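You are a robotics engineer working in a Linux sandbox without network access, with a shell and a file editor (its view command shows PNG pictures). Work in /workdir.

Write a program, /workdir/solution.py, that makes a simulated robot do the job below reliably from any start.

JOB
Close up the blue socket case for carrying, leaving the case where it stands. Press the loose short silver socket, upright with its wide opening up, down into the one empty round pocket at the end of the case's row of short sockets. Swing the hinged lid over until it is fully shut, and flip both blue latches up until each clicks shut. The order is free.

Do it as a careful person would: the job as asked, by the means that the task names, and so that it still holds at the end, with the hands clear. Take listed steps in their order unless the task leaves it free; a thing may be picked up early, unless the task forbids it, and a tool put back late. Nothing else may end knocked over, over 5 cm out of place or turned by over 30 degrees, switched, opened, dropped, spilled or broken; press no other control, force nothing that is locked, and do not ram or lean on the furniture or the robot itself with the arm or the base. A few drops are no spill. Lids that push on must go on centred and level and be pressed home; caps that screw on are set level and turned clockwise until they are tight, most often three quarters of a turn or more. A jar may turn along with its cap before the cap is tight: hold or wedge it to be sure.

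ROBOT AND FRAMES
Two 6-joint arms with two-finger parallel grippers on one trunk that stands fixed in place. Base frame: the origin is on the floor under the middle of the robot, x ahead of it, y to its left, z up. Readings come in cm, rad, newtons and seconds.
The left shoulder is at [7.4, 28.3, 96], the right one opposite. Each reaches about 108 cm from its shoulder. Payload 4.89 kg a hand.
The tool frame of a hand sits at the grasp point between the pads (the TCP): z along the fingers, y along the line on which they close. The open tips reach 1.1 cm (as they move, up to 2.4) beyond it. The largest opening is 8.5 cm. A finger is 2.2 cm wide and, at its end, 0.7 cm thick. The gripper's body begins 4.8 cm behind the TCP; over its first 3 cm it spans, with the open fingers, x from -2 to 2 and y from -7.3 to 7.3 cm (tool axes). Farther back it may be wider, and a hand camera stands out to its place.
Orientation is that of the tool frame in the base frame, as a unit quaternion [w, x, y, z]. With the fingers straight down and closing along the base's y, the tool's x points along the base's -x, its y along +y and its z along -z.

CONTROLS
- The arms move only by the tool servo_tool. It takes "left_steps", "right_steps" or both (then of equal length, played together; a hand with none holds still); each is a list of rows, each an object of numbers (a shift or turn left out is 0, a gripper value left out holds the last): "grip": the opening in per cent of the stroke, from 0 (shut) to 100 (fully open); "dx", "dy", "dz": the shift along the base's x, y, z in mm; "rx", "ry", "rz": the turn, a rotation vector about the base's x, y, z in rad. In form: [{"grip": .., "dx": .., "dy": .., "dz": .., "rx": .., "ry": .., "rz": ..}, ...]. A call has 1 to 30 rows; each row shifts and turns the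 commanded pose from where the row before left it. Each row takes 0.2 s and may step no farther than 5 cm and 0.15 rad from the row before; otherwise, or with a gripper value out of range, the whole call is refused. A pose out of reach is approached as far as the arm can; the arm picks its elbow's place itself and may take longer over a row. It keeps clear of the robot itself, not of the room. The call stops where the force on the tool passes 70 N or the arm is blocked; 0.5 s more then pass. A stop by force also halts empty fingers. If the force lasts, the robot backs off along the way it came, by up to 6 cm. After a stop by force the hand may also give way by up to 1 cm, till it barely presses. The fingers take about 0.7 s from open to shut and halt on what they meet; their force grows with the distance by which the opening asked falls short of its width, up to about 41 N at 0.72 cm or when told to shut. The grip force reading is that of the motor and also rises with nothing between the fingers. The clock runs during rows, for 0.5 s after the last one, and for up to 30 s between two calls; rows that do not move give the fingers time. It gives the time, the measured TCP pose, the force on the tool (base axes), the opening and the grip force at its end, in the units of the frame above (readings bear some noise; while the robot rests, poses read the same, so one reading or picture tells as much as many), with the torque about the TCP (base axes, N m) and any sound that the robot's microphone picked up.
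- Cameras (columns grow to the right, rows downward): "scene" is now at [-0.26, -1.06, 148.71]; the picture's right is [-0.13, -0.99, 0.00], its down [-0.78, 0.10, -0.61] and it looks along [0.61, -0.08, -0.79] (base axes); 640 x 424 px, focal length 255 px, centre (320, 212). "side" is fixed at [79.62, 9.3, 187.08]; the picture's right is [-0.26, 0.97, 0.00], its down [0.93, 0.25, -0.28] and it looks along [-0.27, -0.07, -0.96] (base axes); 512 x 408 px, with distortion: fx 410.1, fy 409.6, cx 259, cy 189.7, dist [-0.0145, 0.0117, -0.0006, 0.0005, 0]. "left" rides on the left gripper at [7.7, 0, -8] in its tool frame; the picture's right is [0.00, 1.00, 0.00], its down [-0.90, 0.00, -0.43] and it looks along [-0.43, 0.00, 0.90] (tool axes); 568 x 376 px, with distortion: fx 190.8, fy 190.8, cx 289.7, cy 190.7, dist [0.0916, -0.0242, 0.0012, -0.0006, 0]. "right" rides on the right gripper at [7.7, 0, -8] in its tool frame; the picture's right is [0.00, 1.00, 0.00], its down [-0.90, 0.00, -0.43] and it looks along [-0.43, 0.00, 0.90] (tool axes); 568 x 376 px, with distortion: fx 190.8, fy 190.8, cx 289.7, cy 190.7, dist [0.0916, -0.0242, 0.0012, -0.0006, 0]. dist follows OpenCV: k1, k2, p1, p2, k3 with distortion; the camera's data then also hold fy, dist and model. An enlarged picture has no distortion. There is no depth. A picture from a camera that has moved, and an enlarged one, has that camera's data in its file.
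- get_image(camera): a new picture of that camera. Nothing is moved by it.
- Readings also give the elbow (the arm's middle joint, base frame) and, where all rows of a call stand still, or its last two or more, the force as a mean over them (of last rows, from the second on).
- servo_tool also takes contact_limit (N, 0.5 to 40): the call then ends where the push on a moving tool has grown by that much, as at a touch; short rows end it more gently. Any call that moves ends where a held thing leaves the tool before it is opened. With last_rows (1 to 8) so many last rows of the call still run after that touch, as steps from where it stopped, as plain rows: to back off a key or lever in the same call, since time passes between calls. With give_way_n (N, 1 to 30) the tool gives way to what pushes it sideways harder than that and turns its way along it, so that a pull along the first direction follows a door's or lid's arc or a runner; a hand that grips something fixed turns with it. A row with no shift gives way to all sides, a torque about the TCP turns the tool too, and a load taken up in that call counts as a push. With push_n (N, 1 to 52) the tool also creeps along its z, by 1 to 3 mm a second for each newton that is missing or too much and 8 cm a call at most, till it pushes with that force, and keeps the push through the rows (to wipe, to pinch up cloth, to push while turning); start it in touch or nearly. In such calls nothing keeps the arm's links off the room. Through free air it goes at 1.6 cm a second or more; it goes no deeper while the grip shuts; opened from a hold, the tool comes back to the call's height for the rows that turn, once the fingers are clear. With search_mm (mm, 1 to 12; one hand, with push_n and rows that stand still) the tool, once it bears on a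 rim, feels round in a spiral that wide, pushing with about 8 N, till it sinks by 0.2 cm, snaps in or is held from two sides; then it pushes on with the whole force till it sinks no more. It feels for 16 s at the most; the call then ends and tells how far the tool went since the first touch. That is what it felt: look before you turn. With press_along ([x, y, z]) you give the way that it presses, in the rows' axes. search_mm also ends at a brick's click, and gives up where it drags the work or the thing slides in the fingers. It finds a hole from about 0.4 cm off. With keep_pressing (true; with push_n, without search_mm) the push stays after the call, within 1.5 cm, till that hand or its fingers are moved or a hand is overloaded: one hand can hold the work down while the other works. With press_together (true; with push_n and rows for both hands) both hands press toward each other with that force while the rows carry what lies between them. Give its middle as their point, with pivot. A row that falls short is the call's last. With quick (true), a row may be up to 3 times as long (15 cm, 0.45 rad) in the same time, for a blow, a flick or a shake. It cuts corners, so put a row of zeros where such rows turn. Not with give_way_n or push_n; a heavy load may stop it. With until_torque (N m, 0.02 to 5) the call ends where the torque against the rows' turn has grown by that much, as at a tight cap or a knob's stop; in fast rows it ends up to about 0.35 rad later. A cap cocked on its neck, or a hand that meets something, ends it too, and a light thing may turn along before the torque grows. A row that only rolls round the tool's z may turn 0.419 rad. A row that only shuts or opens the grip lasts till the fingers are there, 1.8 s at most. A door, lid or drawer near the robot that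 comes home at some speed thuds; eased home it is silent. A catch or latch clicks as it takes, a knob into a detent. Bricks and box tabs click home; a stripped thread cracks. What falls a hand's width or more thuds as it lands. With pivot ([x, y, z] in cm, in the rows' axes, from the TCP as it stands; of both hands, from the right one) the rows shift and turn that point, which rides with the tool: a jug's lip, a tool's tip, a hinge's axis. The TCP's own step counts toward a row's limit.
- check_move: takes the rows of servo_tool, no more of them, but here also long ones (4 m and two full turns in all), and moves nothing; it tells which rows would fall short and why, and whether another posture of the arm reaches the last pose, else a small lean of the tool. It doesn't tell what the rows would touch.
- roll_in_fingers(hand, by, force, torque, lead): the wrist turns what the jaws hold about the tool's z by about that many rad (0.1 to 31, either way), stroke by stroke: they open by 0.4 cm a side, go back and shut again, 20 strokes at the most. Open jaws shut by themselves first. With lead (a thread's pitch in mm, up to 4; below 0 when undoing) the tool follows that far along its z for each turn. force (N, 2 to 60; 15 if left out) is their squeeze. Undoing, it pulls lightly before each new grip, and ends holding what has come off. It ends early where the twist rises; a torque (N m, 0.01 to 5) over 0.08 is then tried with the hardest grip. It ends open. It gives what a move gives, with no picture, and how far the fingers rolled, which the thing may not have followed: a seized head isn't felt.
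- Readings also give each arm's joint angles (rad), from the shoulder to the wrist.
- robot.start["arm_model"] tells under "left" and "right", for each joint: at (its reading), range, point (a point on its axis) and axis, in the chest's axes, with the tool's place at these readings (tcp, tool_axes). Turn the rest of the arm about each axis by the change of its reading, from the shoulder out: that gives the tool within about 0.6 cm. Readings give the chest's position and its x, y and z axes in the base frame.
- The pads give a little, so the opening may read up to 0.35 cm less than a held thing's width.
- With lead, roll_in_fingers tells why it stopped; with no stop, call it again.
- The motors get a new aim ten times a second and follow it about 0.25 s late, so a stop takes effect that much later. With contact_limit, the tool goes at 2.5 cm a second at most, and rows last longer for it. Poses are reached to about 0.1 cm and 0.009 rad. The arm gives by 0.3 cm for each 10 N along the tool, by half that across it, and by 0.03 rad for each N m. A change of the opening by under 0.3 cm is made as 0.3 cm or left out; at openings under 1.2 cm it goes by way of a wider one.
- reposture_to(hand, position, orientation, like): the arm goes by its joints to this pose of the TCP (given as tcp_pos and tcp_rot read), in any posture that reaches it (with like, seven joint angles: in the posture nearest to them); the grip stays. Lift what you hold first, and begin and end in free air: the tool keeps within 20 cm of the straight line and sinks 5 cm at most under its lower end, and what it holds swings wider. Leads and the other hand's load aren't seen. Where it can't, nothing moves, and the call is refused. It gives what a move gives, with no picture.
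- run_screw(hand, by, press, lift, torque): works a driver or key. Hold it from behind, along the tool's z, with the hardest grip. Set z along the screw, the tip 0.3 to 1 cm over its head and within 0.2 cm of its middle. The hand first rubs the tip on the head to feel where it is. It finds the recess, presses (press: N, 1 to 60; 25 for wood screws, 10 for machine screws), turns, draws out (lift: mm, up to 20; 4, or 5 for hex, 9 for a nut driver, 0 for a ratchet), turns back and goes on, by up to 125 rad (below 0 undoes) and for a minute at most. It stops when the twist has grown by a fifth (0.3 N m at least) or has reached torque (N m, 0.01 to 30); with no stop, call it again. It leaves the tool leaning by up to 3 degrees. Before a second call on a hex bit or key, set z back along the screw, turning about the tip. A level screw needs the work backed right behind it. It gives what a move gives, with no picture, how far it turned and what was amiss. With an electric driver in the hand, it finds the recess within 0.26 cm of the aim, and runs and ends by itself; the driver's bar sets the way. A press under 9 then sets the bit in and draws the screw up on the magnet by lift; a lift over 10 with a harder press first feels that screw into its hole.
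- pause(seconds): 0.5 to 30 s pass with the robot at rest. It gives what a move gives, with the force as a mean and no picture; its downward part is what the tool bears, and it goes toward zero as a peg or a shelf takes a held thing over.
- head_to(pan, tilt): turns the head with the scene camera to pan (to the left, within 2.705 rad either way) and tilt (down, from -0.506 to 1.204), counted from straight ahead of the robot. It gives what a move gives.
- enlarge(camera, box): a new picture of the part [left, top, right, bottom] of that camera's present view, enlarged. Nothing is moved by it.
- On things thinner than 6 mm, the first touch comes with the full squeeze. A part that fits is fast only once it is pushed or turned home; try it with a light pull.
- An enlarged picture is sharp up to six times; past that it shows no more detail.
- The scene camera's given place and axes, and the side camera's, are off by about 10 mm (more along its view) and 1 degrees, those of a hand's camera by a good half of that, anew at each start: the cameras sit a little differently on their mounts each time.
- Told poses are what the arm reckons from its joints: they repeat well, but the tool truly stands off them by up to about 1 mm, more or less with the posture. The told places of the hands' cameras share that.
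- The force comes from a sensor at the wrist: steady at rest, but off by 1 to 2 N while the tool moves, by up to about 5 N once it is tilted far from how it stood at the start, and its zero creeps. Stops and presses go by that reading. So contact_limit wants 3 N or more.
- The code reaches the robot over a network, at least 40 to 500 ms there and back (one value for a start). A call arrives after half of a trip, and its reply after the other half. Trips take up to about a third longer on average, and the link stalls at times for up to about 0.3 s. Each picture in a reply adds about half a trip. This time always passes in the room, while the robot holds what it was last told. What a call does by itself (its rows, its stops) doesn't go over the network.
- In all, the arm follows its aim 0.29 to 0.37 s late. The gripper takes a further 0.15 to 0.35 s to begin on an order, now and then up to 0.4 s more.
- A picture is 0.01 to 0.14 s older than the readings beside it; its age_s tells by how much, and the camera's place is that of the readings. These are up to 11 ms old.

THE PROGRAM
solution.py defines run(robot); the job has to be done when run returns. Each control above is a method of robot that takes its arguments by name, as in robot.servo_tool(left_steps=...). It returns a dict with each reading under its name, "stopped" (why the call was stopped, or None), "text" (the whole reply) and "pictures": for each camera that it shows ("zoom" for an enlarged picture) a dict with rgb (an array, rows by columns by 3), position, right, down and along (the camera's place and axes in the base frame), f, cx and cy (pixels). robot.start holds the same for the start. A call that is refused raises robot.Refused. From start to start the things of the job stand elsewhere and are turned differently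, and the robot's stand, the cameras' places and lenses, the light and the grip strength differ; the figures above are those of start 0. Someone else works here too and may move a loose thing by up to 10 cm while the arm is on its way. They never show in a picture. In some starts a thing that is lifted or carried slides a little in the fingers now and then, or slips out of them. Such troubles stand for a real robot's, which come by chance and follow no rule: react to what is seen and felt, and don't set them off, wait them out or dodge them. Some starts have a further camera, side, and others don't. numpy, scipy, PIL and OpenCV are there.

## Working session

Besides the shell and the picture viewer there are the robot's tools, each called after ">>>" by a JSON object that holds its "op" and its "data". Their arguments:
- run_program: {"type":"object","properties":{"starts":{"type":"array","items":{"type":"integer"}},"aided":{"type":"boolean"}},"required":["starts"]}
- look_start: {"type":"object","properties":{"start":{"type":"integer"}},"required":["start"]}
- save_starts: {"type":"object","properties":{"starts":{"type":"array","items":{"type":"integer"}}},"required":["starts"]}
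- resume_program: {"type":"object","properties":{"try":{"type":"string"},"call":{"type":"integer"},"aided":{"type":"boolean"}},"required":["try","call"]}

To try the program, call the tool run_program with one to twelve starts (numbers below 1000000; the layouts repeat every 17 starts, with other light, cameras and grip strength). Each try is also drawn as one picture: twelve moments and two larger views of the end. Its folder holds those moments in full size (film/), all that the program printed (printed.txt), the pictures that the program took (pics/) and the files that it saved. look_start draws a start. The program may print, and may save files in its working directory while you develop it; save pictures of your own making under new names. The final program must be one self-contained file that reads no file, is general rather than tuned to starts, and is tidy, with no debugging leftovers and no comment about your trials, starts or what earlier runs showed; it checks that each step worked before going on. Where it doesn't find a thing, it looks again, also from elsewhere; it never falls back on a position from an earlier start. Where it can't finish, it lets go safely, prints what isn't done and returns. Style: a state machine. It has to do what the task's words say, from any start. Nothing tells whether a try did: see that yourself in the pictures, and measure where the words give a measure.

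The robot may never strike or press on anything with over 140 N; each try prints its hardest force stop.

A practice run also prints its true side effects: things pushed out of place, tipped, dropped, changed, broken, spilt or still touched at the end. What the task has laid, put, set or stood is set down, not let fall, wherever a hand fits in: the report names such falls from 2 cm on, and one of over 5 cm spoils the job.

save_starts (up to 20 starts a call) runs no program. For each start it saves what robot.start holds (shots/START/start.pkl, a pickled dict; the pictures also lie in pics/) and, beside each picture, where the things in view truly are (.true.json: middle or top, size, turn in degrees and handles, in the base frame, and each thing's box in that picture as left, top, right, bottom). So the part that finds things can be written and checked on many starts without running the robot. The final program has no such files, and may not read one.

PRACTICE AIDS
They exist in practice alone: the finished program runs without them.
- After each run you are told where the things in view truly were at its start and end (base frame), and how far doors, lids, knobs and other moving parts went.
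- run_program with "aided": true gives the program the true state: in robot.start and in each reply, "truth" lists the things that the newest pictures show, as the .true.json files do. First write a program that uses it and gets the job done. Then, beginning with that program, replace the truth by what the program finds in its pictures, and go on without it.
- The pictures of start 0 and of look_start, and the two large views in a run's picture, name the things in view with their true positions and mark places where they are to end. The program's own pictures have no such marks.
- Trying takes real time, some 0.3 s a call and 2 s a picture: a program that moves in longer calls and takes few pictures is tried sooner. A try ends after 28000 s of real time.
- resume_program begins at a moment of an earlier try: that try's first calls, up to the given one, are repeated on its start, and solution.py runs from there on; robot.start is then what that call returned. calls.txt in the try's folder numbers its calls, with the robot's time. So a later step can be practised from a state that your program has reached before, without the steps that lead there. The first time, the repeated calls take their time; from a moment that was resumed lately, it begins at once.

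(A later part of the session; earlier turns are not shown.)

View /workdir/runs/018_start16/film.png

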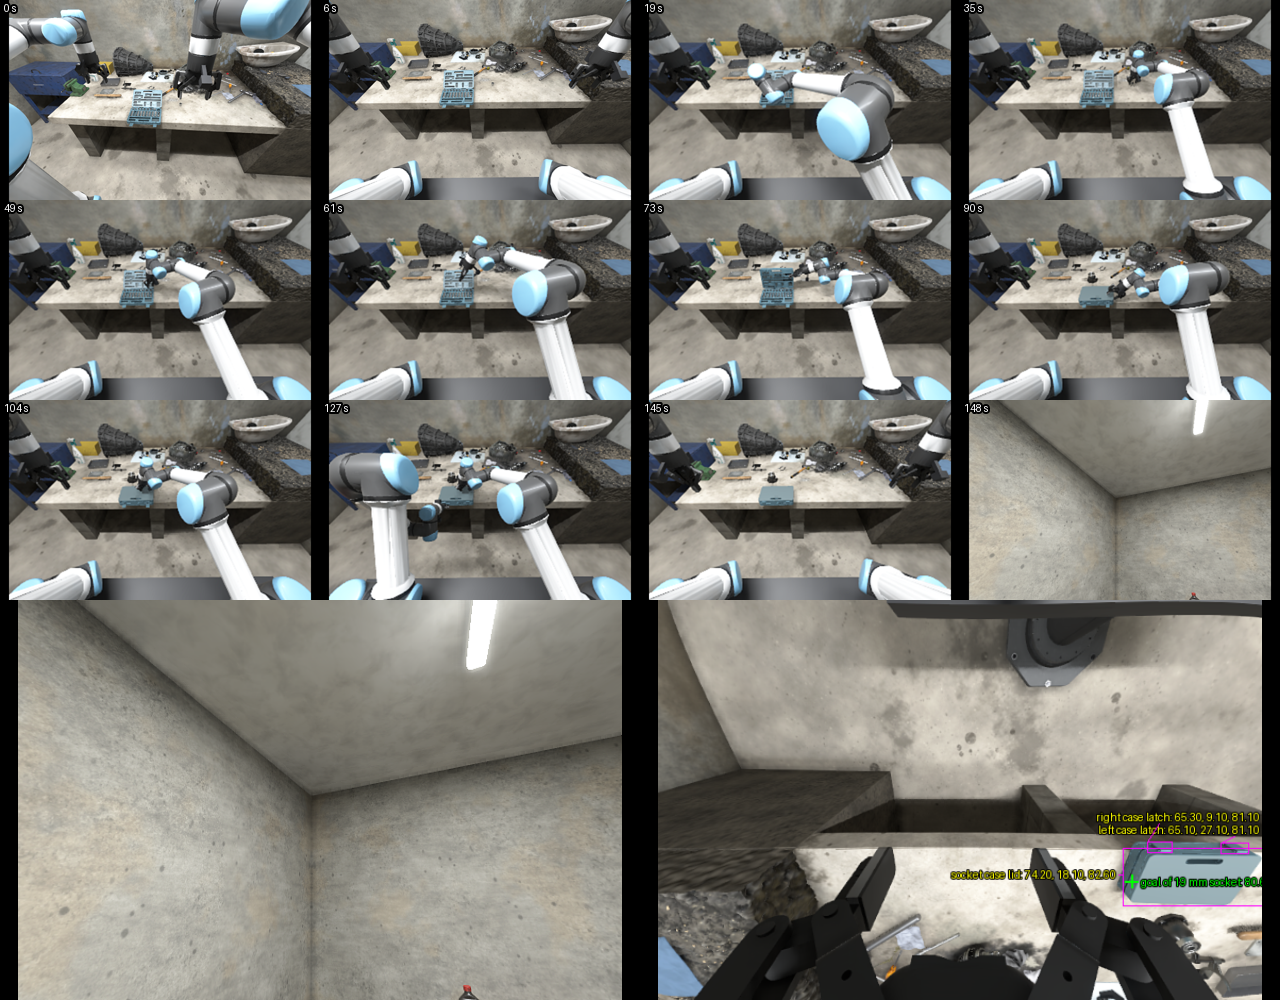

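```bash
cd /workdir && ls && wc -l src/*.py dev.py && cat src/a_head.py src/b_view.py
```

```text
cal.pkl
cal2.pkl
cal_run.py
collect.py
dev.py
kin.py
lib.py
log.txt
mont.py
off.py
pics
pk.py
rect.py
runs
shots
solution.py
src
start0
summ.py
t1.py
t10.py
t2.py
t3.py
t4.py
t5.py
t6.py
t7.py
t8.py
t9.py
x1.py
  135 src/a_head.py
   77 src/b_view.py
  103 src/c_case.py
   40 src/d_socket.py
   94 src/e_arm.py
  349 src/f_job.py
   51 dev.py
  849 total
"""Close up the socket case: seat the loose socket, ease the lid shut, flip both latches.

Lengths are in cm and angles in rad. The case frame has its origin on the bench under the
tray's middle, x toward the hinge, y to the left and z up.
"""
from collections import Counter
from enum import Enum, auto
from itertools import product

import cv2
import numpy as np
from scipy.optimize import least_squares
from scipy.spatial.transform import Rotation

X, Y, Z = np.eye(3)

# The hand.
FINGERS_DOWN = np.diag([-1.0, 1.0, -1.0])
STROKE = 8.5
FINGER_HALF_WIDTH = 1.1

# The case. Recesses are (x from, x to, y from, y to); in the lid, x runs out from the hinge.
CASE_HALF_SIZE = (8.5, 13.3)
TRAY_FLOOR = 2.33
HINGE = np.array([8.65, 0.0, 2.8])
LID_INSIDE, LID_LINING, LID_OUTSIDE = 0.2, 0.35, 2.8
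SHUT_HEIGHT = HINGE[2] + LID_OUTSIDE
POCKET = np.array([6.19, -10.66, 0.6])
POCKET_RADIUS = 1.43
LATCH_PIVOTS = {"right": np.array([-8.95, -9.0, 1.2]), "left": np.array([-8.95, 9.0, 1.2])}
TRAY_RECESSES = [(-7.05, -2.91, -11.85, -6.14), (-4.77, -2.92, -4.93, 11.85), (-7.25, -5.40, 6.44, 11.85)]
TRAY_SLOTS = [(-2.1, 4.3, y - 0.995, y + 0.995) for y in np.linspace(-11.06, 11.06, 10)]
LID_RECESSES = [(1.14, 5.28, -12.03, -8.68), (1.13, 5.25, -4.52, -2.94), (1.13, 5.25, 0.63, 2.59),
                (1.13, 2.49, 3.49, 11.86), (3.21, 5.25, 8.74, 11.87), (5.87, 7.74, -12.23, 12.07),
                (8.43, 10.1, -12.01, 2.98), (11.19, 13.06, -12.0, -4.72)]

# The socket.
SOCKET_RADIUS = 1.35
SOCKET_HEIGHT = 2.6
MOUTH_RADIUS = 1.305
HEX_APOTHEM = 0.96
SEATED = POCKET + SOCKET_HEIGHT * Z


# ---------------------------------------------------------------- geometry

def turn(axis, angle=1.0):
    return Rotation.from_rotvec(np.asarray(axis, float) * angle).as_matrix()


def turn_between(first, second):
    return Rotation.from_matrix(second @ first.T).as_rotvec()


def unit(vector):
    return vector / np.linalg.norm(vector, axis=-1, keepdims=True)


def gap(first, second):
    """The level distance between two points."""
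    return np.linalg.norm((first - second)[:2])


def at_height(point, height):
    return np.array([*point[:2], height])


class Pose:
    """A frame: its origin's place and, as columns, its axes."""

    def __init__(self, place=(0, 0, 0), axes=np.eye(3)):
        self.place, self.axes = np.asarray(place, float), axes

    def __matmul__(self, inner):
        return Pose(self.point(inner.place), self.axes @ inner.axes)

    @property
    def yaw(self):
        return np.arctan2(self.axes[1, 0], self.axes[0, 0])

    @property
    def z(self):
        return self.axes[:, 2]

    def point(self, local):
        return self.place + np.asarray(local, float) @ self.axes.T

    def local(self, point):
        return (point - self.place) @ self.axes

    def edges(self, model):
        return np.array([self.point(model[0]), model[1] @ self.axes.T])

    def inverse(self):
        return Pose(-self.place @ self.axes, self.axes.T)

    def shifted(self, offset):
        return Pose(self.place + offset, self.axes)

    def nudged(self, change):
        """Shifted along and turned about its own axes."""
        return self @ Pose(change[:3], turn(change[3:]))


def level_grid(half_size, step):
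    """The points of a level rectangle round the origin, rows along x."""
    xs, ys = (np.arange(-round(half / step), round(half / step) + 1) * step for half in half_size)
    return xs[:, None, None] * X + ys[None, :, None] * Y


def corners(half_x, half_y, height=0.0):
    return np.array([[x, y, height] for x in (-half_x, half_x) for y in (-half_y, half_y)])


def circle_edges(middle, radius, count):
    """Points and outward normals round a level circle."""
    angles = np.arange(count) * 2 * np.pi / count
    normals = np.stack([np.cos(angles), np.sin(angles), 0 * angles], axis=1)
    return np.array([middle + radius * normals, normals])


def hexagon_edges(apothem):
    """Points and outward normals along the flats of a level hexagon."""
    pairs = [(apothem * (normal + share * np.cross(Z, normal)), normal)
             for normal in circle_edges(0, 1, 6)[1] for share in np.linspace(-0.45, 0.45, 7)]
    return np.array(pairs).transpose(1, 0, 2)


def box_edges(box, height, corner=0.5):
    """Points and outward normals along the sides of a level rectangle."""
    x0, x1, y0, y1 = box
    xs, ys = (np.linspace(a + corner, b - corner, max(2, int(2 * (b - a)))) for a, b in ((x0, x1), (y0, y1)))
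    pairs = [((x, y, height), normal) for x, normal in ((x0, -X), (x1, X)) for y in ys]
    pairs += [((x, y, height), normal) for y, normal in ((y0, -Y), (y1, Y)) for x in xs]
    return np.array(pairs).transpose(1, 0, 2)


# ---------------------------------------------------------------- pictures

class View:
    """An undistorted picture with its camera; mount corrects the camera's told pose."""

    def __init__(self, picture, mount=np.zeros(6)):
        rgb = np.asarray(picture["rgb"], np.float32)
        self.grey = rgb.mean(axis=2)
        self.blue = rgb[..., 2] - 0.8 * rgb[..., 0]
        self.size = np.array(rgb.shape[1::-1])
        self.focal = picture["f"]
        self.centre = np.array([picture["cx"], picture["cy"]]) - 0.5
        self.told = Pose(picture["position"], np.array([picture["right"], picture["down"], picture["along"]]).T)
        self.camera = self.told.nudged(mount)

    def project(self, points):
        local = self.camera.local(points)
        return self.centre + self.focal * local[..., :2] / np.maximum(local[..., 2:], 1e-3)

    def sees(self, points, margin=2):
        pixels = self.project(points)
        return np.all((pixels >= margin) & (pixels < self.size - margin), axis=-1)

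    def pixel_size(self, points):
        return np.linalg.norm(points - self.camera.place, axis=-1) / self.focal

    def sample(self, image, points):
        """The image's values at a two-dimensional array of points."""
        pixels = np.clip(self.project(points), -1e4, 1e4).astype(np.float32)
        return cv2.remap(image, pixels, None, cv2.INTER_LINEAR, borderMode=cv2.BORDER_REPLICATE)

    def smooth(self, image, point, blur):
        """The image blurred by a length that is given at a point of the scene."""
        return cv2.GaussianBlur(image, (0, 0), max(0.6, blur / self.pixel_size(point)))


def trace_edges(view, image, edges, reach, signed):
    """Along each normal, the point where the image rises (or just changes) most, and how clear that edge is."""
    points, normals = edges
    offsets = np.linspace(-reach, reach, 41)
    slopes = np.gradient(view.sample(image, points[:, None] + offsets[:, None] * normals[:, None]), axis=1)
    slopes = slopes if signed else np.abs(slopes)
    peak = np.clip(np.argmax(slopes * (1 - 0.5 * (offsets / reach) ** 2), axis=1), 1, 39)
    before, at, after = (slopes[np.arange(len(points)), peak + k] for k in (-1, 0, 1))
    fraction = np.clip(0.5 * (before - after) / np.minimum(before - 2 * at + after, -1e-6), -1, 1)
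    found = points + (offsets[peak] + fraction * reach / 20)[:, None] * normals
    strength = at * view.sees(points - reach * normals) * view.sees(points + reach * normals)
    usual = np.percentile(strength[strength > 0], 80) if np.any(strength > 0) else 1.0
    return found, np.sqrt(np.clip(strength / usual, 0, 1))


def fit_edges(view, image, model, pose, leeway, reaches, signed=True):
    """Fit a flat model of edges to the image, within a leeway along and about the pose's own axes.

    Gives the fitted pose and the share of the edges in view that agree with it.
    """
    def misses(step):
        points = model[0] + (step * leeway)[:3] + np.cross((step * leeway)[3:], model[0])
        return np.sum((view.project(pose.point(points)) - pixels) * across, axis=1)

    def residuals(step):
        errors = misses(step) / (reach / 5)
        return np.concatenate([weights * np.sign(errors) * np.sqrt(np.log1p(errors ** 2)), taken + step])

    leeway, taken = np.array(leeway, float), np.zeros(6)
    for reach in reaches:
        edges = pose.edges(model)
        found, weights = trace_edges(view, view.smooth(image, pose.place, reach / 7), edges, reach, signed)
        pixels = view.project(found)
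        along = unit(view.project(found + 0.01 * np.cross(edges[1], pose.z)) - pixels + 1e-12)
        across = along[:, ::-1] * [1, -1] * view.pixel_size(found)[:, None]
        step = least_squares(residuals, np.zeros(6), method="lm", max_nfev=200).x
        pose, taken = pose.nudged(step * leeway), taken + step
    agreeing = (np.abs(misses(np.zeros(6))) < 0.4 * reaches[-1]) & (weights > 0.35)
    return pose, agreeing.sum() / max(view.sees(edges[0]).sum(), 0.2 * len(agreeing))
```

```bash
cd /workdir && cat src/c_case.py src/d_socket.py
```

```text
# ---------------------------------------------------------------- seeing the case

TRAY_EDGES = np.concatenate([box_edges(box, TRAY_FLOOR) for box in TRAY_RECESSES + TRAY_SLOTS]
                            + [circle_edges(at_height(POCKET, TRAY_FLOOR), POCKET_RADIUS, 40)], axis=1)
LID_EDGES = np.concatenate([box_edges(box, -LID_LINING) for box in LID_RECESSES], axis=1)
SHUT_OUTLINE = box_edges(np.outer(CASE_HALF_SIZE, (-1, 1)).ravel(), SHUT_HEIGHT - 0.4, corner=1.5)
SHUT_EDGES = SHUT_OUTLINE[:, SHUT_OUTLINE[1, :, 0] > -0.5] * [[[1]], [[-1]]]  # all but the front, facing inward
TRAY_CORNERS = corners(*CASE_HALF_SIZE, TRAY_FLOOR)


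def case_pattern(step, shut):
    """The case's blueness from above, with a margin of bench round it."""
    x, y, _ = level_grid(np.add(CASE_HALF_SIZE, 1.6), step / 3).transpose(2, 0, 1)
    pattern = ((np.abs(x) < CASE_HALF_SIZE[0]) & (np.abs(y) < CASE_HALF_SIZE[1])).astype(np.float32)
    if not shut:
        pattern[(x > CASE_HALF_SIZE[0]) & (np.abs(y) < CASE_HALF_SIZE[1])] = 0.8
        for x0, x1, y0, y1 in TRAY_RECESSES + TRAY_SLOTS:
            pattern[(x > x0) & (x < x1) & (y > y0) & (y < y1)] = 0.25
        pattern[(np.abs(x - POCKET[0]) < 1.1) & (np.abs(y) < 12.0)] = 0.45
    return cv2.GaussianBlur(pattern, (0, 0), 2.0)[::3, ::3]


def match_case(view, guess, reach, rises, yaws, step, shut=False):
    """The case's pose and score where its pattern fits best: within reach of a guess, risen and turned from it."""
    pattern = case_pattern(step, shut)
    image = view.smooth(view.blue, guess.place, 0.5 * step)
    top = Z * (SHUT_HEIGHT if shut else TRAY_FLOOR)
    grid = level_grid(np.add(CASE_HALF_SIZE, reach + 2), step) + top
    rows, columns = np.array(pattern.shape) // 2
    best = (guess, -1.0)
    for rise, yaw in product(rises, yaws):
        trial = guess @ Pose(rise * Z, turn(Z, yaw))
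        points = trial.point(grid)
        scores = cv2.matchTemplate(view.sample(image, points), pattern, cv2.TM_CCOEFF_NORMED)
        middles = points[rows:rows + scores.shape[0], columns:columns + scores.shape[1]]
        scores[~view.sees(middles, 20)] = -1
        at = np.unravel_index(np.argmax(scores), scores.shape)
        if scores[at] > best[1]:
            best = (Pose(middles[at] - top, trial.axes), float(scores[at]))
    return best


def fit_tray(view, case, leeway):
    return fit_edges(view, view.blue, TRAY_EDGES, case, leeway, (0.8, 0.6, 0.4, 0.3, 0.2, 0.2))


def fit_pocket(view, case):
    """The case's pose from a close view of the pocket and the recesses round it."""
    pivot = Pose(at_height(POCKET, TRAY_FLOOR))
    model = pivot.inverse().edges(TRAY_EDGES)
    fitted, support = fit_edges(view, view.blue, model, case @ pivot, (0.3, 0.3, 0.1, 0, 0, 0.005), (0.35, 0.2, 0.12))
    return fitted @ pivot.inverse(), support


def fit_shut_case(view, case):
    return fit_edges(view, view.blue, SHUT_EDGES, case, (1, 1, 0, 0, 0, 0.05), (0.8, 0.6, 0.6))


def fit_mount(sightings):
    """The hand camera's mount and the case's pose, from (view, pose of the case as that view has it) pairs.

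    Also gives how far the sightings then still disagree.
    """
    def level(values):
        return Pose(values[:3], turn(Z, values[3]))

    def errors(values):
        return np.ravel([(view.told.nudged(values[4:]) @ view.camera.inverse() @ seen).point(TRAY_CORNERS)
                         - level(values).point(TRAY_CORNERS) for view, seen in sightings])

    def residuals(values):
        return np.concatenate([errors(values) / 0.1, values[4:] / [0.6, 0.6, 1.5, 0.01, 0.01, 0.01]])

    first = sightings[0][1]
    values = least_squares(residuals, [*first.place, first.yaw, *np.zeros(6)]).x
    return values[4:], level(values), np.sqrt(np.mean(errors(values) ** 2))


def gauge_lid(view, case):
    """The open lid's angle, and the share of its recesses' edges that agree."""
    def lid(angle):
        return case @ Pose(HINGE, turn(Y, angle - np.pi))

    def contrast(angle):
        points, normals = lid(angle).edges(LID_EDGES)
        sides = view.sample(view.blue, points[:, None] + np.array([-0.25, 0.25])[:, None] * normals[:, None])
        return np.mean(np.tanh((sides[:, 1] - sides[:, 0]) / 20) * view.sees(points))

    rough = max(np.radians(np.arange(80, 183)), key=contrast)
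    fitted, support = fit_edges(view, view.blue, LID_EDGES, lid(rough), (0.05, 0.1, 0.05, 0, 0.05, 0), (0.4, 0.3))
    return rough + turn_between(lid(rough).axes, fitted.axes) @ case.axes[:, 1], support


def gauge_latch(view, case, pivot):
    """How much of a latch is seen standing out from the shut case's front: 0 for none, 1 for an open one."""
    def blueness(middle, half_size):
        return np.median(view.sample(view.blue, case.point(middle + level_grid(half_size, 0.1))))

    beside = np.mean([blueness(pivot + [-1.8, side, 1.0], (0.4, 0.5)) for side in (-3.0, 3.0)])
    lid = blueness(np.array([0, 0, SHUT_HEIGHT]), (2, 6))
    return (blueness(pivot + [-1.5, 0, 1.0], (0.25, 0.6)) - beside) / max(lid - beside, 1.0)


# ---------------------------------------------------------------- seeing the socket
# Its frame lies in the middle of the wide opening, with z out of it and x toward a flat of the hexagon.

RIM_EDGES = circle_edges(0, MOUTH_RADIUS, 42)
HEX_EDGES = hexagon_edges(HEX_APOTHEM)
MOUTH_EDGES = np.concatenate([RIM_EDGES, HEX_EDGES], axis=1)


def outline_scores(flat, step, outlines):
    """For each outline, how well a picture's edges run along it when it is centred on each pixel."""
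    rise = np.gradient(cv2.GaussianBlur(flat, (0, 0), 0.8))
    rise = rise[0] + 1j * rise[1]
    runs = rise ** 2 / (np.abs(rise) ** 2 + 3.0 ** 2)
    half = int(SOCKET_RADIUS / step) + 2
    scores = []
    for points, normals in outlines:
        kernel = np.zeros((2 * half + 1,) * 2, complex)
        cells = np.round(points[:, :2] / step).astype(int) + half
        np.add.at(kernel, tuple(cells.T), (normals[:, 0] + 1j * normals[:, 1]) ** 2 / len(points))
        scores.append(sum(cv2.filter2D(part(runs), -1, part(kernel)) for part in (np.real, np.imag)))
    return np.array(scores)


def match_sockets(view, plane, reach, step):
    """Likely (socket, score) pairs with their mouths in the xy plane of a pose, best first."""
    grid = plane.point(level_grid((reach + SOCKET_RADIUS,) * 2, step))
    flat = view.sample(view.smooth(view.grey, plane.place, 0.3 * step), grid)
    turns = [turn(Z, yaw) for yaw in np.radians(np.arange(0, 60, 10))]
    scores = outline_scores(flat, step, [RIM_EDGES] + [Pose(axes=axes).edges(HEX_EDGES) for axes in turns])
    total = (scores[0] + scores[1:].max(axis=0)) / 2 * view.sees(grid, 8)
    peaks = np.argwhere((total >= cv2.dilate(total, np.ones((15, 15)))) & (total > 0.2))
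    found = [(Pose(grid[i, j], plane.axes @ turns[np.argmax(scores[1:, i, j])]), total[i, j]) for i, j in peaks]
    return sorted(found, key=lambda pair: -pair[1])


def fit_socket(view, socket, depth, tilt):
    leeway = (0.5, 0.5, depth, tilt, tilt, 1.0)
    return fit_edges(view, view.grey, MOUTH_EDGES, socket, leeway, (0.18, 0.14, 0.1, 0.08), signed=False)
```

```bash
cd /workdir && cat src/e_arm.py dev.py
```

```text
# ---------------------------------------------------------------- the arms

def tool_axes(yaw=0.0, pitch=0.0, roll=0.0):
    """Fingers down, then pitched to point ahead, rolled to point left and turned about the vertical."""
    return turn(Z, yaw) @ turn(X, roll) @ turn(Y, -pitch) @ FINGERS_DOWN


def tip_reach(opening):
    """How far the fingertips, which swing on links, stand beyond the TCP."""
    return np.sqrt(5.715 ** 2 - max(opening / 2 - 0.5, 0) ** 2) - 3.335


def corner_drop(axes):
    """How far a pitched fingertip's lower corner lies under its middle."""
    return FINGER_HALF_WIDTH * abs(axes[2, 0])


def tips_at(point, axes, opening):
    """The tool's pose that has the middle of the fingertips' ends at a point."""
    return Pose(point - tip_reach(opening) * axes[:, 2], axes)


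class Arm:
    """One arm with its hand camera. A move gives False where it was stopped."""

    def __init__(self, robot, side):
        self.robot, self.side, self.reading = robot, side, robot.start
        self.shoulder = np.add(robot.start["chest position"], robot.start["arm_model"][side]["point"][0])
        self.lens = View(robot.start["pictures"][side])
        self.lens_pose = self.pose.inverse() @ self.lens.told
        self.mount = np.zeros(6)
        self.clicks = 0

    @property
    def pose(self):
        rotation = Rotation.from_quat(np.roll(self.reading[self.side + "_tcp_rot"], -1))
        return Pose(self.reading[self.side + "_tcp_pos"], rotation.as_matrix())

    @property
    def opening(self):
        return self.reading[self.side + "_opening"]

    @property
    def tip_height(self):
        """The height of the fingertips' lowest corner."""
        return self.pose.point(tip_reach(self.opening) * Z)[2] - corner_drop(self.pose.axes)

    def play(self, rows, **options):
        for first in range(0, len(rows), 30):
            self.reading = self.robot.servo_tool(**{self.side + "_steps": rows[first:first + 30]}, **options)
            self.clicks += sum(line.count("click") for line in self.reading["text"].splitlines() if "heard" in line)
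            if self.reading["stopped"]:
                return False
        return True

    def move(self, *poses, opening=None, pace=4.0, **options):
        """Go through poses in straight lines, at most pace cm a row."""
        grip = {} if opening is None else {"grip": 100 * opening / STROKE}
        rows = []
        for last, pose in zip((self.pose, *poses), poses):
            shift, swing = pose.place - last.place, turn_between(last.axes, pose.axes)
            count = int(np.ceil(max(np.linalg.norm(shift) / pace, np.linalg.norm(swing) / 0.12)))
            step = np.concatenate([10 * shift, swing]) / max(count, 1)
            rows += [dict(zip(("dx", "dy", "dz", "rx", "ry", "rz"), step.tolist()), **grip)] * count
        return self.play(rows or [grip], **options)

    def travel(self, pose, ceiling, **options):
        """Go to a pose, crossing over no lower than the ceiling."""
        start, end = (each.shifted(Z * max(ceiling - each.place[2], 0)) for each in (self.pose, pose))
        return self.move(start, end, pose, **options)

    def grip(self, opening):
        return self.play([{"grip": 100 * opening / STROKE}])

    def reaching_axes(self, *points, least_pitch=0.0):
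        """Fingers down, leaning away from the shoulder as much as it takes to reach all the points."""
        away = max(points, key=lambda point: gap(point, self.shoulder)) - self.shoulder
        pitch = max(np.arcsin(np.clip((gap(away, 0) - 86) / 22, 0, 0.6)), least_pitch)
        return tool_axes(np.arctan2(away[1], away[0]) if pitch else 0.0, pitch)

    def viewpoint(self, target, distance, axes):
        """The pose from which the camera has the target in clear view ahead of the fingers."""
        return Pose(target - axes @ (distance * unit(np.array([-0.14, 0, 1])) + self.lens_pose.place), axes)

    def look(self, points):
        """An enlarged view round the points."""
        self.lens.camera = (self.pose @ self.lens_pose).nudged(self.mount)
        pixels = np.clip(self.lens.project(points), 0, self.lens.size)
        half = self.lens.size / 2 * max(*np.ptp(pixels, axis=0) / self.lens.size, 1 / 6)
        middle = np.clip((pixels.min(axis=0) + pixels.max(axis=0)) / 2, half, self.lens.size - half)
        box = np.concatenate([middle - half, middle + half]).round().astype(int).tolist()
        return View(self.robot.enlarge(camera=self.side, box=box)["pictures"]["zoom"], self.mount)


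# ==== DEV
import sys, pickle, time as _time
np.set_printoptions(precision=2, suppress=True, linewidth=200)
_log = open('log.txt', 'w', buffering=1)
def L(*a): print(*a, file=_log)
class Spy:
    def __init__(s, robot):
        s.r = robot; s.Refused = robot.Refused; s.start = dict(robot.start); s.n = 0; s.truth = {}; s.last = dict(robot.start)
        if 'scene' not in s.start.get('pictures', {}):
            s.start['pictures'] = {c: robot.get_image(camera=c)['pictures'][c] for c in ('left', 'right', 'scene')}
            if 'arm_model' not in s.start: s.start['arm_model'] = pickle.load(open('/workdir/shots/0/start.pkl', 'rb'))['arm_model']
    def __getattr__(s, name):
        def call(**k):
            o = getattr(s.r, name)(**k); s.n += 1; s.last.update(o)
            who = [f.f_code.co_name for f, _ in __import__('traceback').walk_stack(sys._getframe()) if f.f_code.co_name not in ('call', 'play', 'travel', 'move', 'run', 'look', 'wrapped', '<module>')][0]
            if name == 'servo_tool':
                h = 'left' if 'left_steps' in k else 'right'
                L(s.n, who, h[0], 't%.0f' % o['time_s'], o[h + '_tcp_pos'], 'F', o[h + '_contact_force'], 'op', o[h + '_opening'], o[h + '_finger_force'], (o['stopped'] or '')[:90])
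                for l in o['text'].split('\n'):
                    if not l.startswith(('time_s', 'left_', 'right_', 'chest', 'head', 'left j', 'right j', 'stopped')): L('    >>', l[:200])
            for cam, pic in o.get('pictures', {}).items():
                pickle.dump(dict(pic=pic, who=who, read={a: b for a, b in s.last.items() if a not in ('pictures', 'arm_model')}), open('p%03d.pkl' % s.n, 'wb'))
                T = {t['name']: t for t in o.get('truth', [])}; s.truth.update(T)
                L(s.n, who, 'PIC', [t.get('now', (t.get('centre'), t.get('tilt'))) for n, t in sorted(T.items()) if n in ('19 mm socket', 'socket case', 'socket case lid') or 'latch' in n])
            return o
        return call
def _short(v):
    if isinstance(v, Pose): return 'P(%s yaw %.1f up %s)' % (v.place, np.degrees(v.yaw), v.z[:2])
    if isinstance(v, (tuple, list)): return '(' + ', '.join(_short(a) for a in v[:3 if isinstance(v, tuple) else 1]) + ')'
    if isinstance(v, (float, np.floating)): return '%.3f' % v
    if isinstance(v, np.ndarray): return np.array2string(v, precision=3)
    return str(v)
def _watch(f):
    def wrapped(*a, **k):
        t = _time.process_time(); v = f(*a, **k); L('   =', f.__name__, _short(v), '%.1fs' % (_time.process_time() - t)); return v
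    return wrapped
for _n in list(globals()):
    if _n.startswith(('fit_', 'match_', 'gauge_')) and _n != 'fit_edges': globals()[_n] = _watch(globals()[_n])
for _s in State:
    if hasattr(Job, _s.name.lower()):
        def _st(f):
            def wrapped(self):
                L('##', f.__name__); return f(self)
            return wrapped
        setattr(Job, _s.name.lower(), _st(getattr(Job, _s.name.lower())))
def run(robot):
    spy = Spy(robot); job = Job(spy)
    if 'dev_main' in globals(): return dev_main(job, spy)
    job.run(); robot.head_to(pan=2.0, tilt=-0.4); robot.get_image(camera='scene'); robot.get_image(camera='right')
```

```bash
cd /workdir && cat src/f_job.py
```

```text
# ---------------------------------------------------------------- the job

CASE_ASPECTS = [(0.2, 0.3, 0), (0.3, 0.75, 0), (1.4, 0.15, -0.6), (0, 0.2, 0.6)]  # yaw, pitch, roll
SEARCH_PLACES = [(15, -33), (15, -52), (32, -30), (0, -28), (32, -50), (0, -55)]  # in the case frame
PICK_OPENING = 5.2
GRASP_DEPTH = 1.1
CARRY_HEIGHT = 1.5


class State(Enum):
    FIND_CASE = auto()
    FIND_SOCKET = auto()
    PICK_SOCKET = auto()
    PLACE_SOCKET = auto()
    PRESS_SOCKET = auto()
    SHUT_LID = auto()
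    INSPECT = auto()
    CLOSE_LATCHES = auto()
    DONE = auto()
    GIVE_UP = auto()


VISIT_LIMITS = {State.FIND_CASE: 5, State.FIND_SOCKET: 14, State.PICK_SOCKET: 10, State.PLACE_SOCKET: 8,
                State.PRESS_SOCKET: 5, State.SHUT_LID: 4, State.INSPECT: 8, State.CLOSE_LATCHES: 3}


class Job:
    """Each state is the method of its name; it checks its own work and gives the next state."""

    def __init__(self, robot):
        self.robot = robot
        self.left, self.right = Arm(robot, "left"), Arm(robot, "right")
        self.case = None
        self.socket = None
        self.held = None
        self.false_sockets = []
        self.seated = self.shut = False
        self.open_latches = list(LATCH_PIVOTS)

    def run(self):
        state, visits = State.FIND_CASE, Counter()
        while state not in (State.DONE, State.GIVE_UP):
            visits[state] += 1
            try:
                state = getattr(self, state.name.lower())() if visits[state] <= VISIT_LIMITS[state] else State.GIVE_UP
            except self.robot.Refused as refusal:
                print("A move was refused:", refusal)
                state = State.GIVE_UP
        self.withdraw()
        self.report()

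    # ------------------------------------------------------------ shared moves

    @property
    def bench(self):
        return self.case.place[2]

    @property
    def ceiling(self):
        """A height at which the hand clears the open lid."""
        return self.bench + 17 if self.case else 110

    def park(self, arm):
        arm.travel(Pose(arm.shoulder + [34, 0, 22], FINGERS_DOWN), self.ceiling)

    def view_case(self, aspect, distance, margin):
        axes = self.case.axes @ tool_axes(*aspect)
        self.right.travel(self.right.viewpoint(self.case.point([1, 0, TRAY_FLOOR]), distance, axes), self.ceiling)
        return self.right.look(self.case.point(corners(*np.add(CASE_HALF_SIZE, margin), TRAY_FLOOR)))

    def withdraw(self):
        if self.held:
            self.set_socket_down()
        self.park(self.left)
        self.park(self.right)

    def report(self):
        undone = ([] if self.seated else ["seating the socket"]) + ([] if self.shut else ["shutting the lid"])
        undone += [f"closing the {side} latch" for side in self.open_latches]
        print("Not done: " + ", ".join(undone) + "." if undone else "The socket is seated and the case is latched.")

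    # ------------------------------------------------------------ the case

    def find_case(self):
        """Spot the case with the head, then measure it and the hand camera's mount from several sides."""
        self.park(self.left)
        self.park(self.right)
        for pan in (0.0, 0.6, -0.6):
            self.robot.head_to(pan=pan, tilt=0.8)
            view = View(self.robot.get_image(camera="scene")["pictures"]["scene"])
            ahead = Pose(turn(Z, pan) @ [75, 0, 80])
            rough, score = match_case(view, ahead, 40, np.arange(-14, 15, 4), np.radians(np.arange(-40, 41, 8)), 0.6)
            if score > 0.55 and self.measure_case(rough):
                return State.SHUT_LID if self.seated else State.FIND_SOCKET
        return State.FIND_CASE

    def measure_case(self, rough):
        self.case, sightings = rough, []
        for aspect in CASE_ASPECTS:
            view = self.view_case(aspect, 27, margin=1 if sightings else 4)
            guess, _ = match_case(view, self.case, 6, np.arange(-6, 7), np.radians(np.arange(-8, 9, 2)), 0.25)
            seen, support = fit_tray(view, guess, (1, 1, 1, 0.03, 0.03, 0.03))
            if support < 0.75:
                return False
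            sightings.append((view, seen))
            self.right.mount, self.case, spread = fit_mount(sightings)
        return spread < 0.1

    def find_tray_again(self, view):
        guess, _ = match_case(view, self.case, 11, [0], np.radians(np.arange(-30, 31, 2)), 0.25)
        case, support = fit_tray(view, guess, (1, 1, 0, 0, 0, 0.05))
        if support > 0.7:
            self.case = case
        return support > 0.7

    def case_clearance(self, point):
        """The level distance of a point from the tray and the open lid."""
        x, y, _ = self.case.local(point)
        outside = np.abs([x - HINGE[0], y]) - [HINGE[0] + CASE_HALF_SIZE[0], CASE_HALF_SIZE[1]]
        return np.linalg.norm(np.maximum(outside, 0))

    # ------------------------------------------------------------ the socket

    def find_socket(self):
        places = [self.case.point([x, y, SOCKET_HEIGHT]) for x, y in SEARCH_PLACES]
        if self.socket:
            places.insert(0, at_height(self.socket.place, self.bench + SOCKET_HEIGHT))
        for middle in places:
            axes = self.right.reaching_axes(middle + 6 * X, least_pitch=0.1)
            self.right.travel(self.right.viewpoint(middle, 30, axes), self.ceiling, opening=STROKE)
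            view = self.right.look(middle + corners(13, 16) @ axes.T * [1, 1, 0])
            for socket, score in match_sockets(view, Pose(middle), 22, 0.1):
                known = any(gap(socket.place, place) < 1 for place in self.false_sockets)
                if score > 0.45 and self.case_clearance(socket.place) > 0.8 and not known:
                    self.socket = socket
                    return State.PICK_SOCKET
        return State.FIND_SOCKET

    def grasp_axes(self):
        """The way to take the socket that reaches the pocket too and keeps the open fingers off the case."""
        axes = self.right.reaching_axes(self.socket.place, self.case.point(POCKET))
        choices = [axes @ turn(Z, -roll) for roll in (0, np.pi / 4, np.pi / 2)]

        def room(choice):
            fingers = corners(FINGER_HALF_WIDTH, PICK_OPENING / 2 + 1.2) @ choice.T
            return min(1.0, *(self.case_clearance(self.socket.place + corner) for corner in fingers))

        return max(choices, key=room)

    def see_socket(self, reach):
        """Look for the standing socket where it is thought to be, and update that. Gives how far off it was."""
        view = self.right.look(self.socket.place + corners(reach + 1, reach + 1))
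        for guess, _ in match_sockets(view, Pose(self.socket.place), reach, 0.06)[:1]:
            socket, support = fit_socket(view, guess, depth=0, tilt=0)
            if support > 0.6:
                offset, self.socket = gap(socket.place, self.socket.place), socket
                return offset
        return np.inf

    def grasp_pose(self, axes):
        return tips_at(self.socket.place - (GRASP_DEPTH - 0.7 * corner_drop(axes)) * Z, axes, 2 * SOCKET_RADIUS)

    def pick_socket(self):
        arm, axes = self.right, self.grasp_axes()
        arm.travel(self.grasp_pose(axes).shifted(-6 * axes[:, 2]), self.ceiling, opening=PICK_OPENING)
        offset = self.see_socket(4)
        if offset == np.inf:
            self.false_sockets.append(self.socket.place)
            return State.FIND_SOCKET
        if offset > 1.5:
            return State.PICK_SOCKET
        grasp = self.grasp_pose(axes)
        arm.move(grasp.shifted(-2.5 * grasp.z))
        if not arm.move(grasp, contact_limit=6) or self.see_socket(2) > 0.5:
            return State.PICK_SOCKET
        arm.move(self.grasp_pose(axes))
        arm.grip(0)
        if not self.holds_socket() or self.see_socket(2) > 1:
            arm.grip(PICK_OPENING)
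            return State.PICK_SOCKET
        self.held = arm.pose.inverse() @ self.socket
        return State.PLACE_SOCKET

    def holds_socket(self):
        return abs(self.right.opening - 2 * SOCKET_RADIUS) < 0.4

    def holding_pose(self, foot):
        """The tool's pose that has the held socket upright with its foot at a point."""
        socket = self.right.pose @ self.held
        upright = turn(np.cross(socket.z, Z)) @ socket.axes
        return Pose(foot + SOCKET_HEIGHT * Z, upright) @ self.held.inverse()

    def socket_lost(self):
        self.socket, self.held = self.right.pose @ self.held, None
        return State.FIND_SOCKET

    def set_socket_down(self):
        arm, foot = self.right, self.case.point([POCKET[0], -CASE_HALF_SIZE[1] - 8, 0])
        arm.travel(self.holding_pose(foot + CARRY_HEIGHT * Z), self.bench + 8)
        arm.move(self.holding_pose(foot - Z), contact_limit=4)
        arm.grip(PICK_OPENING)
        return self.socket_lost()

    def see_held_socket(self, view):
        """Check the socket's seat in the fingers, and take over a new one if it has slid."""
        expected = self.right.pose @ self.held
        guesses = [expected] + [guess for guess, _ in match_sockets(view, expected, 1.5, 0.06)[:1]]
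        socket, support = max((fit_socket(view, guess, 0.5, 0.2) for guess in guesses), key=lambda fit: fit[1])
        slid = np.linalg.norm(socket.place - expected.place) > 0.2 or socket.z @ expected.z < np.cos(0.07)
        if slid and support > 0.7:
            self.held = self.right.pose.inverse() @ socket
        return support > 0.7

    def place_socket(self):
        """Carry the socket to the pocket, line the two up in one picture and let it in."""
        arm = self.right
        over = at_height(POCKET, HINGE[2] + 0.4)
        beside = np.array([POCKET[0], -CASE_HALF_SIZE[1] - SOCKET_RADIUS - 2.5, CARRY_HEIGHT])
        start = self.case.local((arm.pose @ self.held).place)
        way = [at_height(start, CARRY_HEIGHT), beside, at_height(beside, over[2]), over]
        arm.move(*(self.holding_pose(self.case.point(foot)) for foot in way), pace=1.5)
        if not self.holds_socket():
            return self.socket_lost()
        view = arm.look(self.case.point(over + corners(4.5, 4.5) - X))
        case, support = fit_pocket(view, self.case)
        if not self.see_held_socket(view) or support < 0.4:
            return self.set_socket_down()
        lined_up = self.holding_pose(at_height(case.point(POCKET), self.bench + TRAY_FLOOR + 0.4))
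        arm.move(lined_up)
        sink = arm.tip_height - self.case.point(SEATED)[2] - 0.15
        release = self.holding_pose(at_height(case.point(POCKET), (arm.pose @ self.held).place[2] - SOCKET_HEIGHT - sink))
        if not arm.move(release, pace=0.3, contact_limit=4) and self.holds_socket():
            arm.play([{}] * 3, push_n=6, search_mm=5, press_along=[0, 0, -1])
            if arm.pose.place[2] > release.place[2] + 0.2 and self.holds_socket():
                return self.set_socket_down()
            arm.move(Pose(at_height(arm.pose.place, release.place[2]), release.axes))
        arm.grip(2 * SOCKET_RADIUS + 0.9)
        self.socket_lost()
        return State.PRESS_SOCKET

    def press_socket(self):
        """Press on the socket's rim with the fingertips, then check its height and see that it stands in the pocket."""
        arm, seated = self.right, self.case.point(SEATED)
        axes = arm.reaching_axes(seated)
        arm.move(arm.pose.shifted(2 * Z), tips_at(seated + 2.5 * Z, axes, 1.3))
        arm.grip(1.3)
        arm.move(tips_at(seated - 0.6 * Z, axes, 1.3), pace=0.25, contact_limit=12)
        height = arm.tip_height - seated[2]
        arm.move(tips_at(seated + 5 * Z, axes, 1.3))
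        arm.grip(PICK_OPENING)
        self.socket = Pose(seated)
        self.seated = self.see_socket(2) < 0.4 and abs(height) < 0.4
        if not self.seated:
            return State.FIND_SOCKET
        self.case = self.case.shifted(height * Z)
        return State.SHUT_LID

    # ------------------------------------------------------------ the lid

    def fork_pose(self, angle, opening, side, depth):
        """The open fingers astride the lid's right edge, depth cm in; the outer (side 1) or inner (-1) one touches."""
        degrees = np.degrees(angle)
        outward, normal = turn(Y, angle) @ -X, turn(Y, angle) @ Z
        along = unit(np.array([np.interp(degrees, [60, 110], [0, 0.1]), 1,
                               -np.interp(degrees, [10, 60, 110], [1, 0.5, 0.45])]))
        across = unit(normal - (normal @ along) * along)
        edge = HINGE - CASE_HALF_SIZE[1] * Y + 12.5 * outward + (LID_OUTSIDE + 0.2 if side > 0 else LID_INSIDE) * normal
        axes = np.array([np.cross(along, across), -across, along]).T
        return self.case @ tips_at(edge + depth * along - side * opening / 2 * across, axes, opening)

    def shut_lid(self):
        """Lift the lid by its edge, catch it as it tips over, and let it down on one finger."""
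        arm = self.right
        view = self.view_case((1.4, 0.5), 27, margin=6)
        if not self.find_tray_again(view):
            return State.INSPECT
        angle, support = gauge_lid(view, self.case)
        if support < 0.5:
            return State.SHUT_LID
        astride = self.fork_pose(angle + 0.06, 5.5, 1, 2.5)
        aside = astride.shifted(self.case.axes @ [0, -5, 0])
        arm.move(aside.shifted(self.case.axes @ [-4, -1, 8]), aside, opening=5.5)
        if not arm.move(astride, contact_limit=5):
            arm.move(aside)
            return State.SHUT_LID
        arm.move(*(self.fork_pose(a, 5.5, 1, 2.5) for a in np.linspace(angle + 0.04, np.radians(104), 14)))
        arm.grip(3.7)
        arm.move(*(self.fork_pose(a, 3.7, -1, 2.2) for a in np.radians(np.linspace(95, 65, 10))))
        arm.grip(7)
        arm.move(*(self.fork_pose(np.radians(a), 7, -1, np.interp(a, [7, 50], [1.1, 2.2])) for a in np.linspace(55, 7, 16)))
        seam = self.fork_pose(0, 7, -1, 0)
        arm.move(seam.shifted(self.case.axes @ [0, 0.8, 0.5]))
        arm.move(*(seam.shifted(self.case.axes @ [0, d, d - 0.32]) for d in np.linspace(0.75, -0.3, 28)))
        arm.move(seam.shifted(self.case.axes @ [0, -8, 4]))
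        return State.INSPECT

    def inspect(self):
        """See from above whether the lid is down and which latches stand out."""
        view = self.view_case((0.1, 0.27), 31, margin=5)
        guess, _ = match_case(view, self.case, 11, [0], np.radians(np.arange(-30, 31, 2)), 0.25, shut=True)
        case, support = fit_shut_case(view, guess)
        self.shut = support > 0.7
        if not self.shut:
            return State.SHUT_LID if self.find_tray_again(view) else State.FIND_CASE
        if np.abs(case.point(TRAY_CORNERS) - self.case.point(TRAY_CORNERS)).max() > 0.5:
            self.case = case
        self.open_latches = [side for side, pivot in LATCH_PIVOTS.items()
                             if side in self.open_latches or gauge_latch(view, self.case, pivot) > 0.4]
        return State.CLOSE_LATCHES if self.open_latches else State.DONE

    # ------------------------------------------------------------ the latches

    def close_latches(self):
        """Hold the lid down with the right hand while the left flips the latches up."""
        arm, top = self.right, self.case.point([2, -3, SHUT_HEIGHT])
        axes = tool_axes(self.case.yaw + 0.8, 0.35)
        arm.travel(tips_at(top + 2.5 * Z, axes, 0), self.ceiling, opening=0)
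        arm.move(tips_at(top - 0.5 * Z, axes, 0), pace=0.25, contact_limit=4)
        arm.play([{}] * 3, push_n=12, press_along=[0, 0, -1], keep_pressing=True)
        self.shut = abs(arm.tip_height - top[2]) < 0.4
        if self.shut:
            self.open_latches = [side for side in self.open_latches if not self.flip_latch(LATCH_PIVOTS[side])]
            self.park(self.left)
        arm.move(arm.pose.shifted(5 * Z))
        arm.grip(STROKE)
        return State.INSPECT

    def flip_latch(self, pivot):
        """Swing a latch up with the upper edge of the shut fingertips and push it until it clicks."""
        arm, axes = self.left, tool_axes(0, np.radians(50))

        def touching(degrees, radius, ahead=0.0, above=0.0):
            edge = pivot + radius * turn(Y, -np.radians(degrees)) @ Z + [ahead, 0, above]
            return self.case @ tips_at(edge + FINGER_HALF_WIDTH * axes[:, 0], axes, 0)

        clicks = arm.clicks
        arm.travel(touching(130, 3.3, ahead=-4), self.bench + 6, opening=0)
        if arm.move(touching(130, 3.3), *(touching(a, 2.5) for a in range(110, 29, -10)), contact_limit=8):
            for ahead in np.arange(0.3, 1.6, 0.2):
                if arm.clicks > clicks or not arm.move(touching(30, 2.5, ahead), contact_limit=10):
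                    break
        arm.move(arm.pose.shifted(self.case.axes @ [-4, 0, 0]))
        return arm.clicks > clicks


def run(robot):
    Job(robot).run()
```

```bash
cd /workdir && cat src/*.py dev.py > solution.py && python -c "import ast;ast.parse(open('solution.py').read())" && cat pk.py off.py x1.py && ls runs
```

```text
import sys,pickle
from PIL import Image
out=sys.argv[1]; cols=int(sys.argv[2]); d=sys.argv[3]; ims=[Image.fromarray(pickle.load(open(f'{d}/{f}.pkl','rb'))['pic']['rgb']) for f in sys.argv[4:]]
w=max(i.width for i in ims); h=max(i.height for i in ims)
W=Image.new('RGB',(w*cols,h*((len(ims)+cols-1)//cols)))
for j,im in enumerate(ims): W.paste(im,((j%cols)*w,(j//cols)*h))
W.save(out)
import pickle,glob,json,time,sys,re
exec(''.join(open(f).read() for f in sorted(glob.glob('/workdir/src/[a-d]_*.py'))))
np.set_printoptions(precision=2,suppress=True,linewidth=170)
def load(d,n): return pickle.load(open(f'{d}/{n}.pkl','rb'))
def true(s):
    th={}
    for f in glob.glob(f'/workdir/shots/{s%17}/pics/*.true.json'):
        for t in json.load(open(f))['things']: th[t['name']]=t
    return th
RUNS=[(s,f'/workdir/runs/008_start{s}') for s in (0,1)]+[(s,f'/workdir/runs/010_start{s}') for s in (2,3,4,5,6,7,8,9,10,13)]
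def dev_main(job, spy):
    arm=job.right; arm.play([{}]); P=arm.pose; top=P.shifted([0,0,-.4])
    for d in ([.1,0],[-.1,0],[0,.1],[0,-.1],[.2,0],[-.2,0],[0,.2],[0,-.2],[.3,0],[-.3,0],[0,.3],[0,-.3],[.45,0],[0,-.45]):
        L('offset',d); arm.move(top.shifted([*d,0])); arm.move(top.shifted([*d,-1.0]),pace=.3,contact_limit=4); arm.move(top.shifted([*d,0]))
    spy.get_image(camera='right')
    arm.move(top.shifted([.3,-.2,0])); arm.move(top.shifted([.3,-.2,-1]),pace=.3,contact_limit=4)
    arm.play([{}]*3,push_n=6,search_mm=5,press_along=[0,0,-1]); spy.get_image(camera='right')
002_start0
003_start0
004_start0
005_start0
006_start0
007_start0
008_start0
008_start1
009_start0
010_start10
010_start13
010_start2
010_start3
010_start4
010_start5
010_start6
010_start7
010_start8
010_start9
011_start1
011_start11
011_start12
011_start14
011_start16
011_start4
011_start6
011_start7
012_start16
013_start11
013_start12
013_start14
013_start15
013_start7
014_start0
015_start0
016_start0
017_start0
018_start16
```

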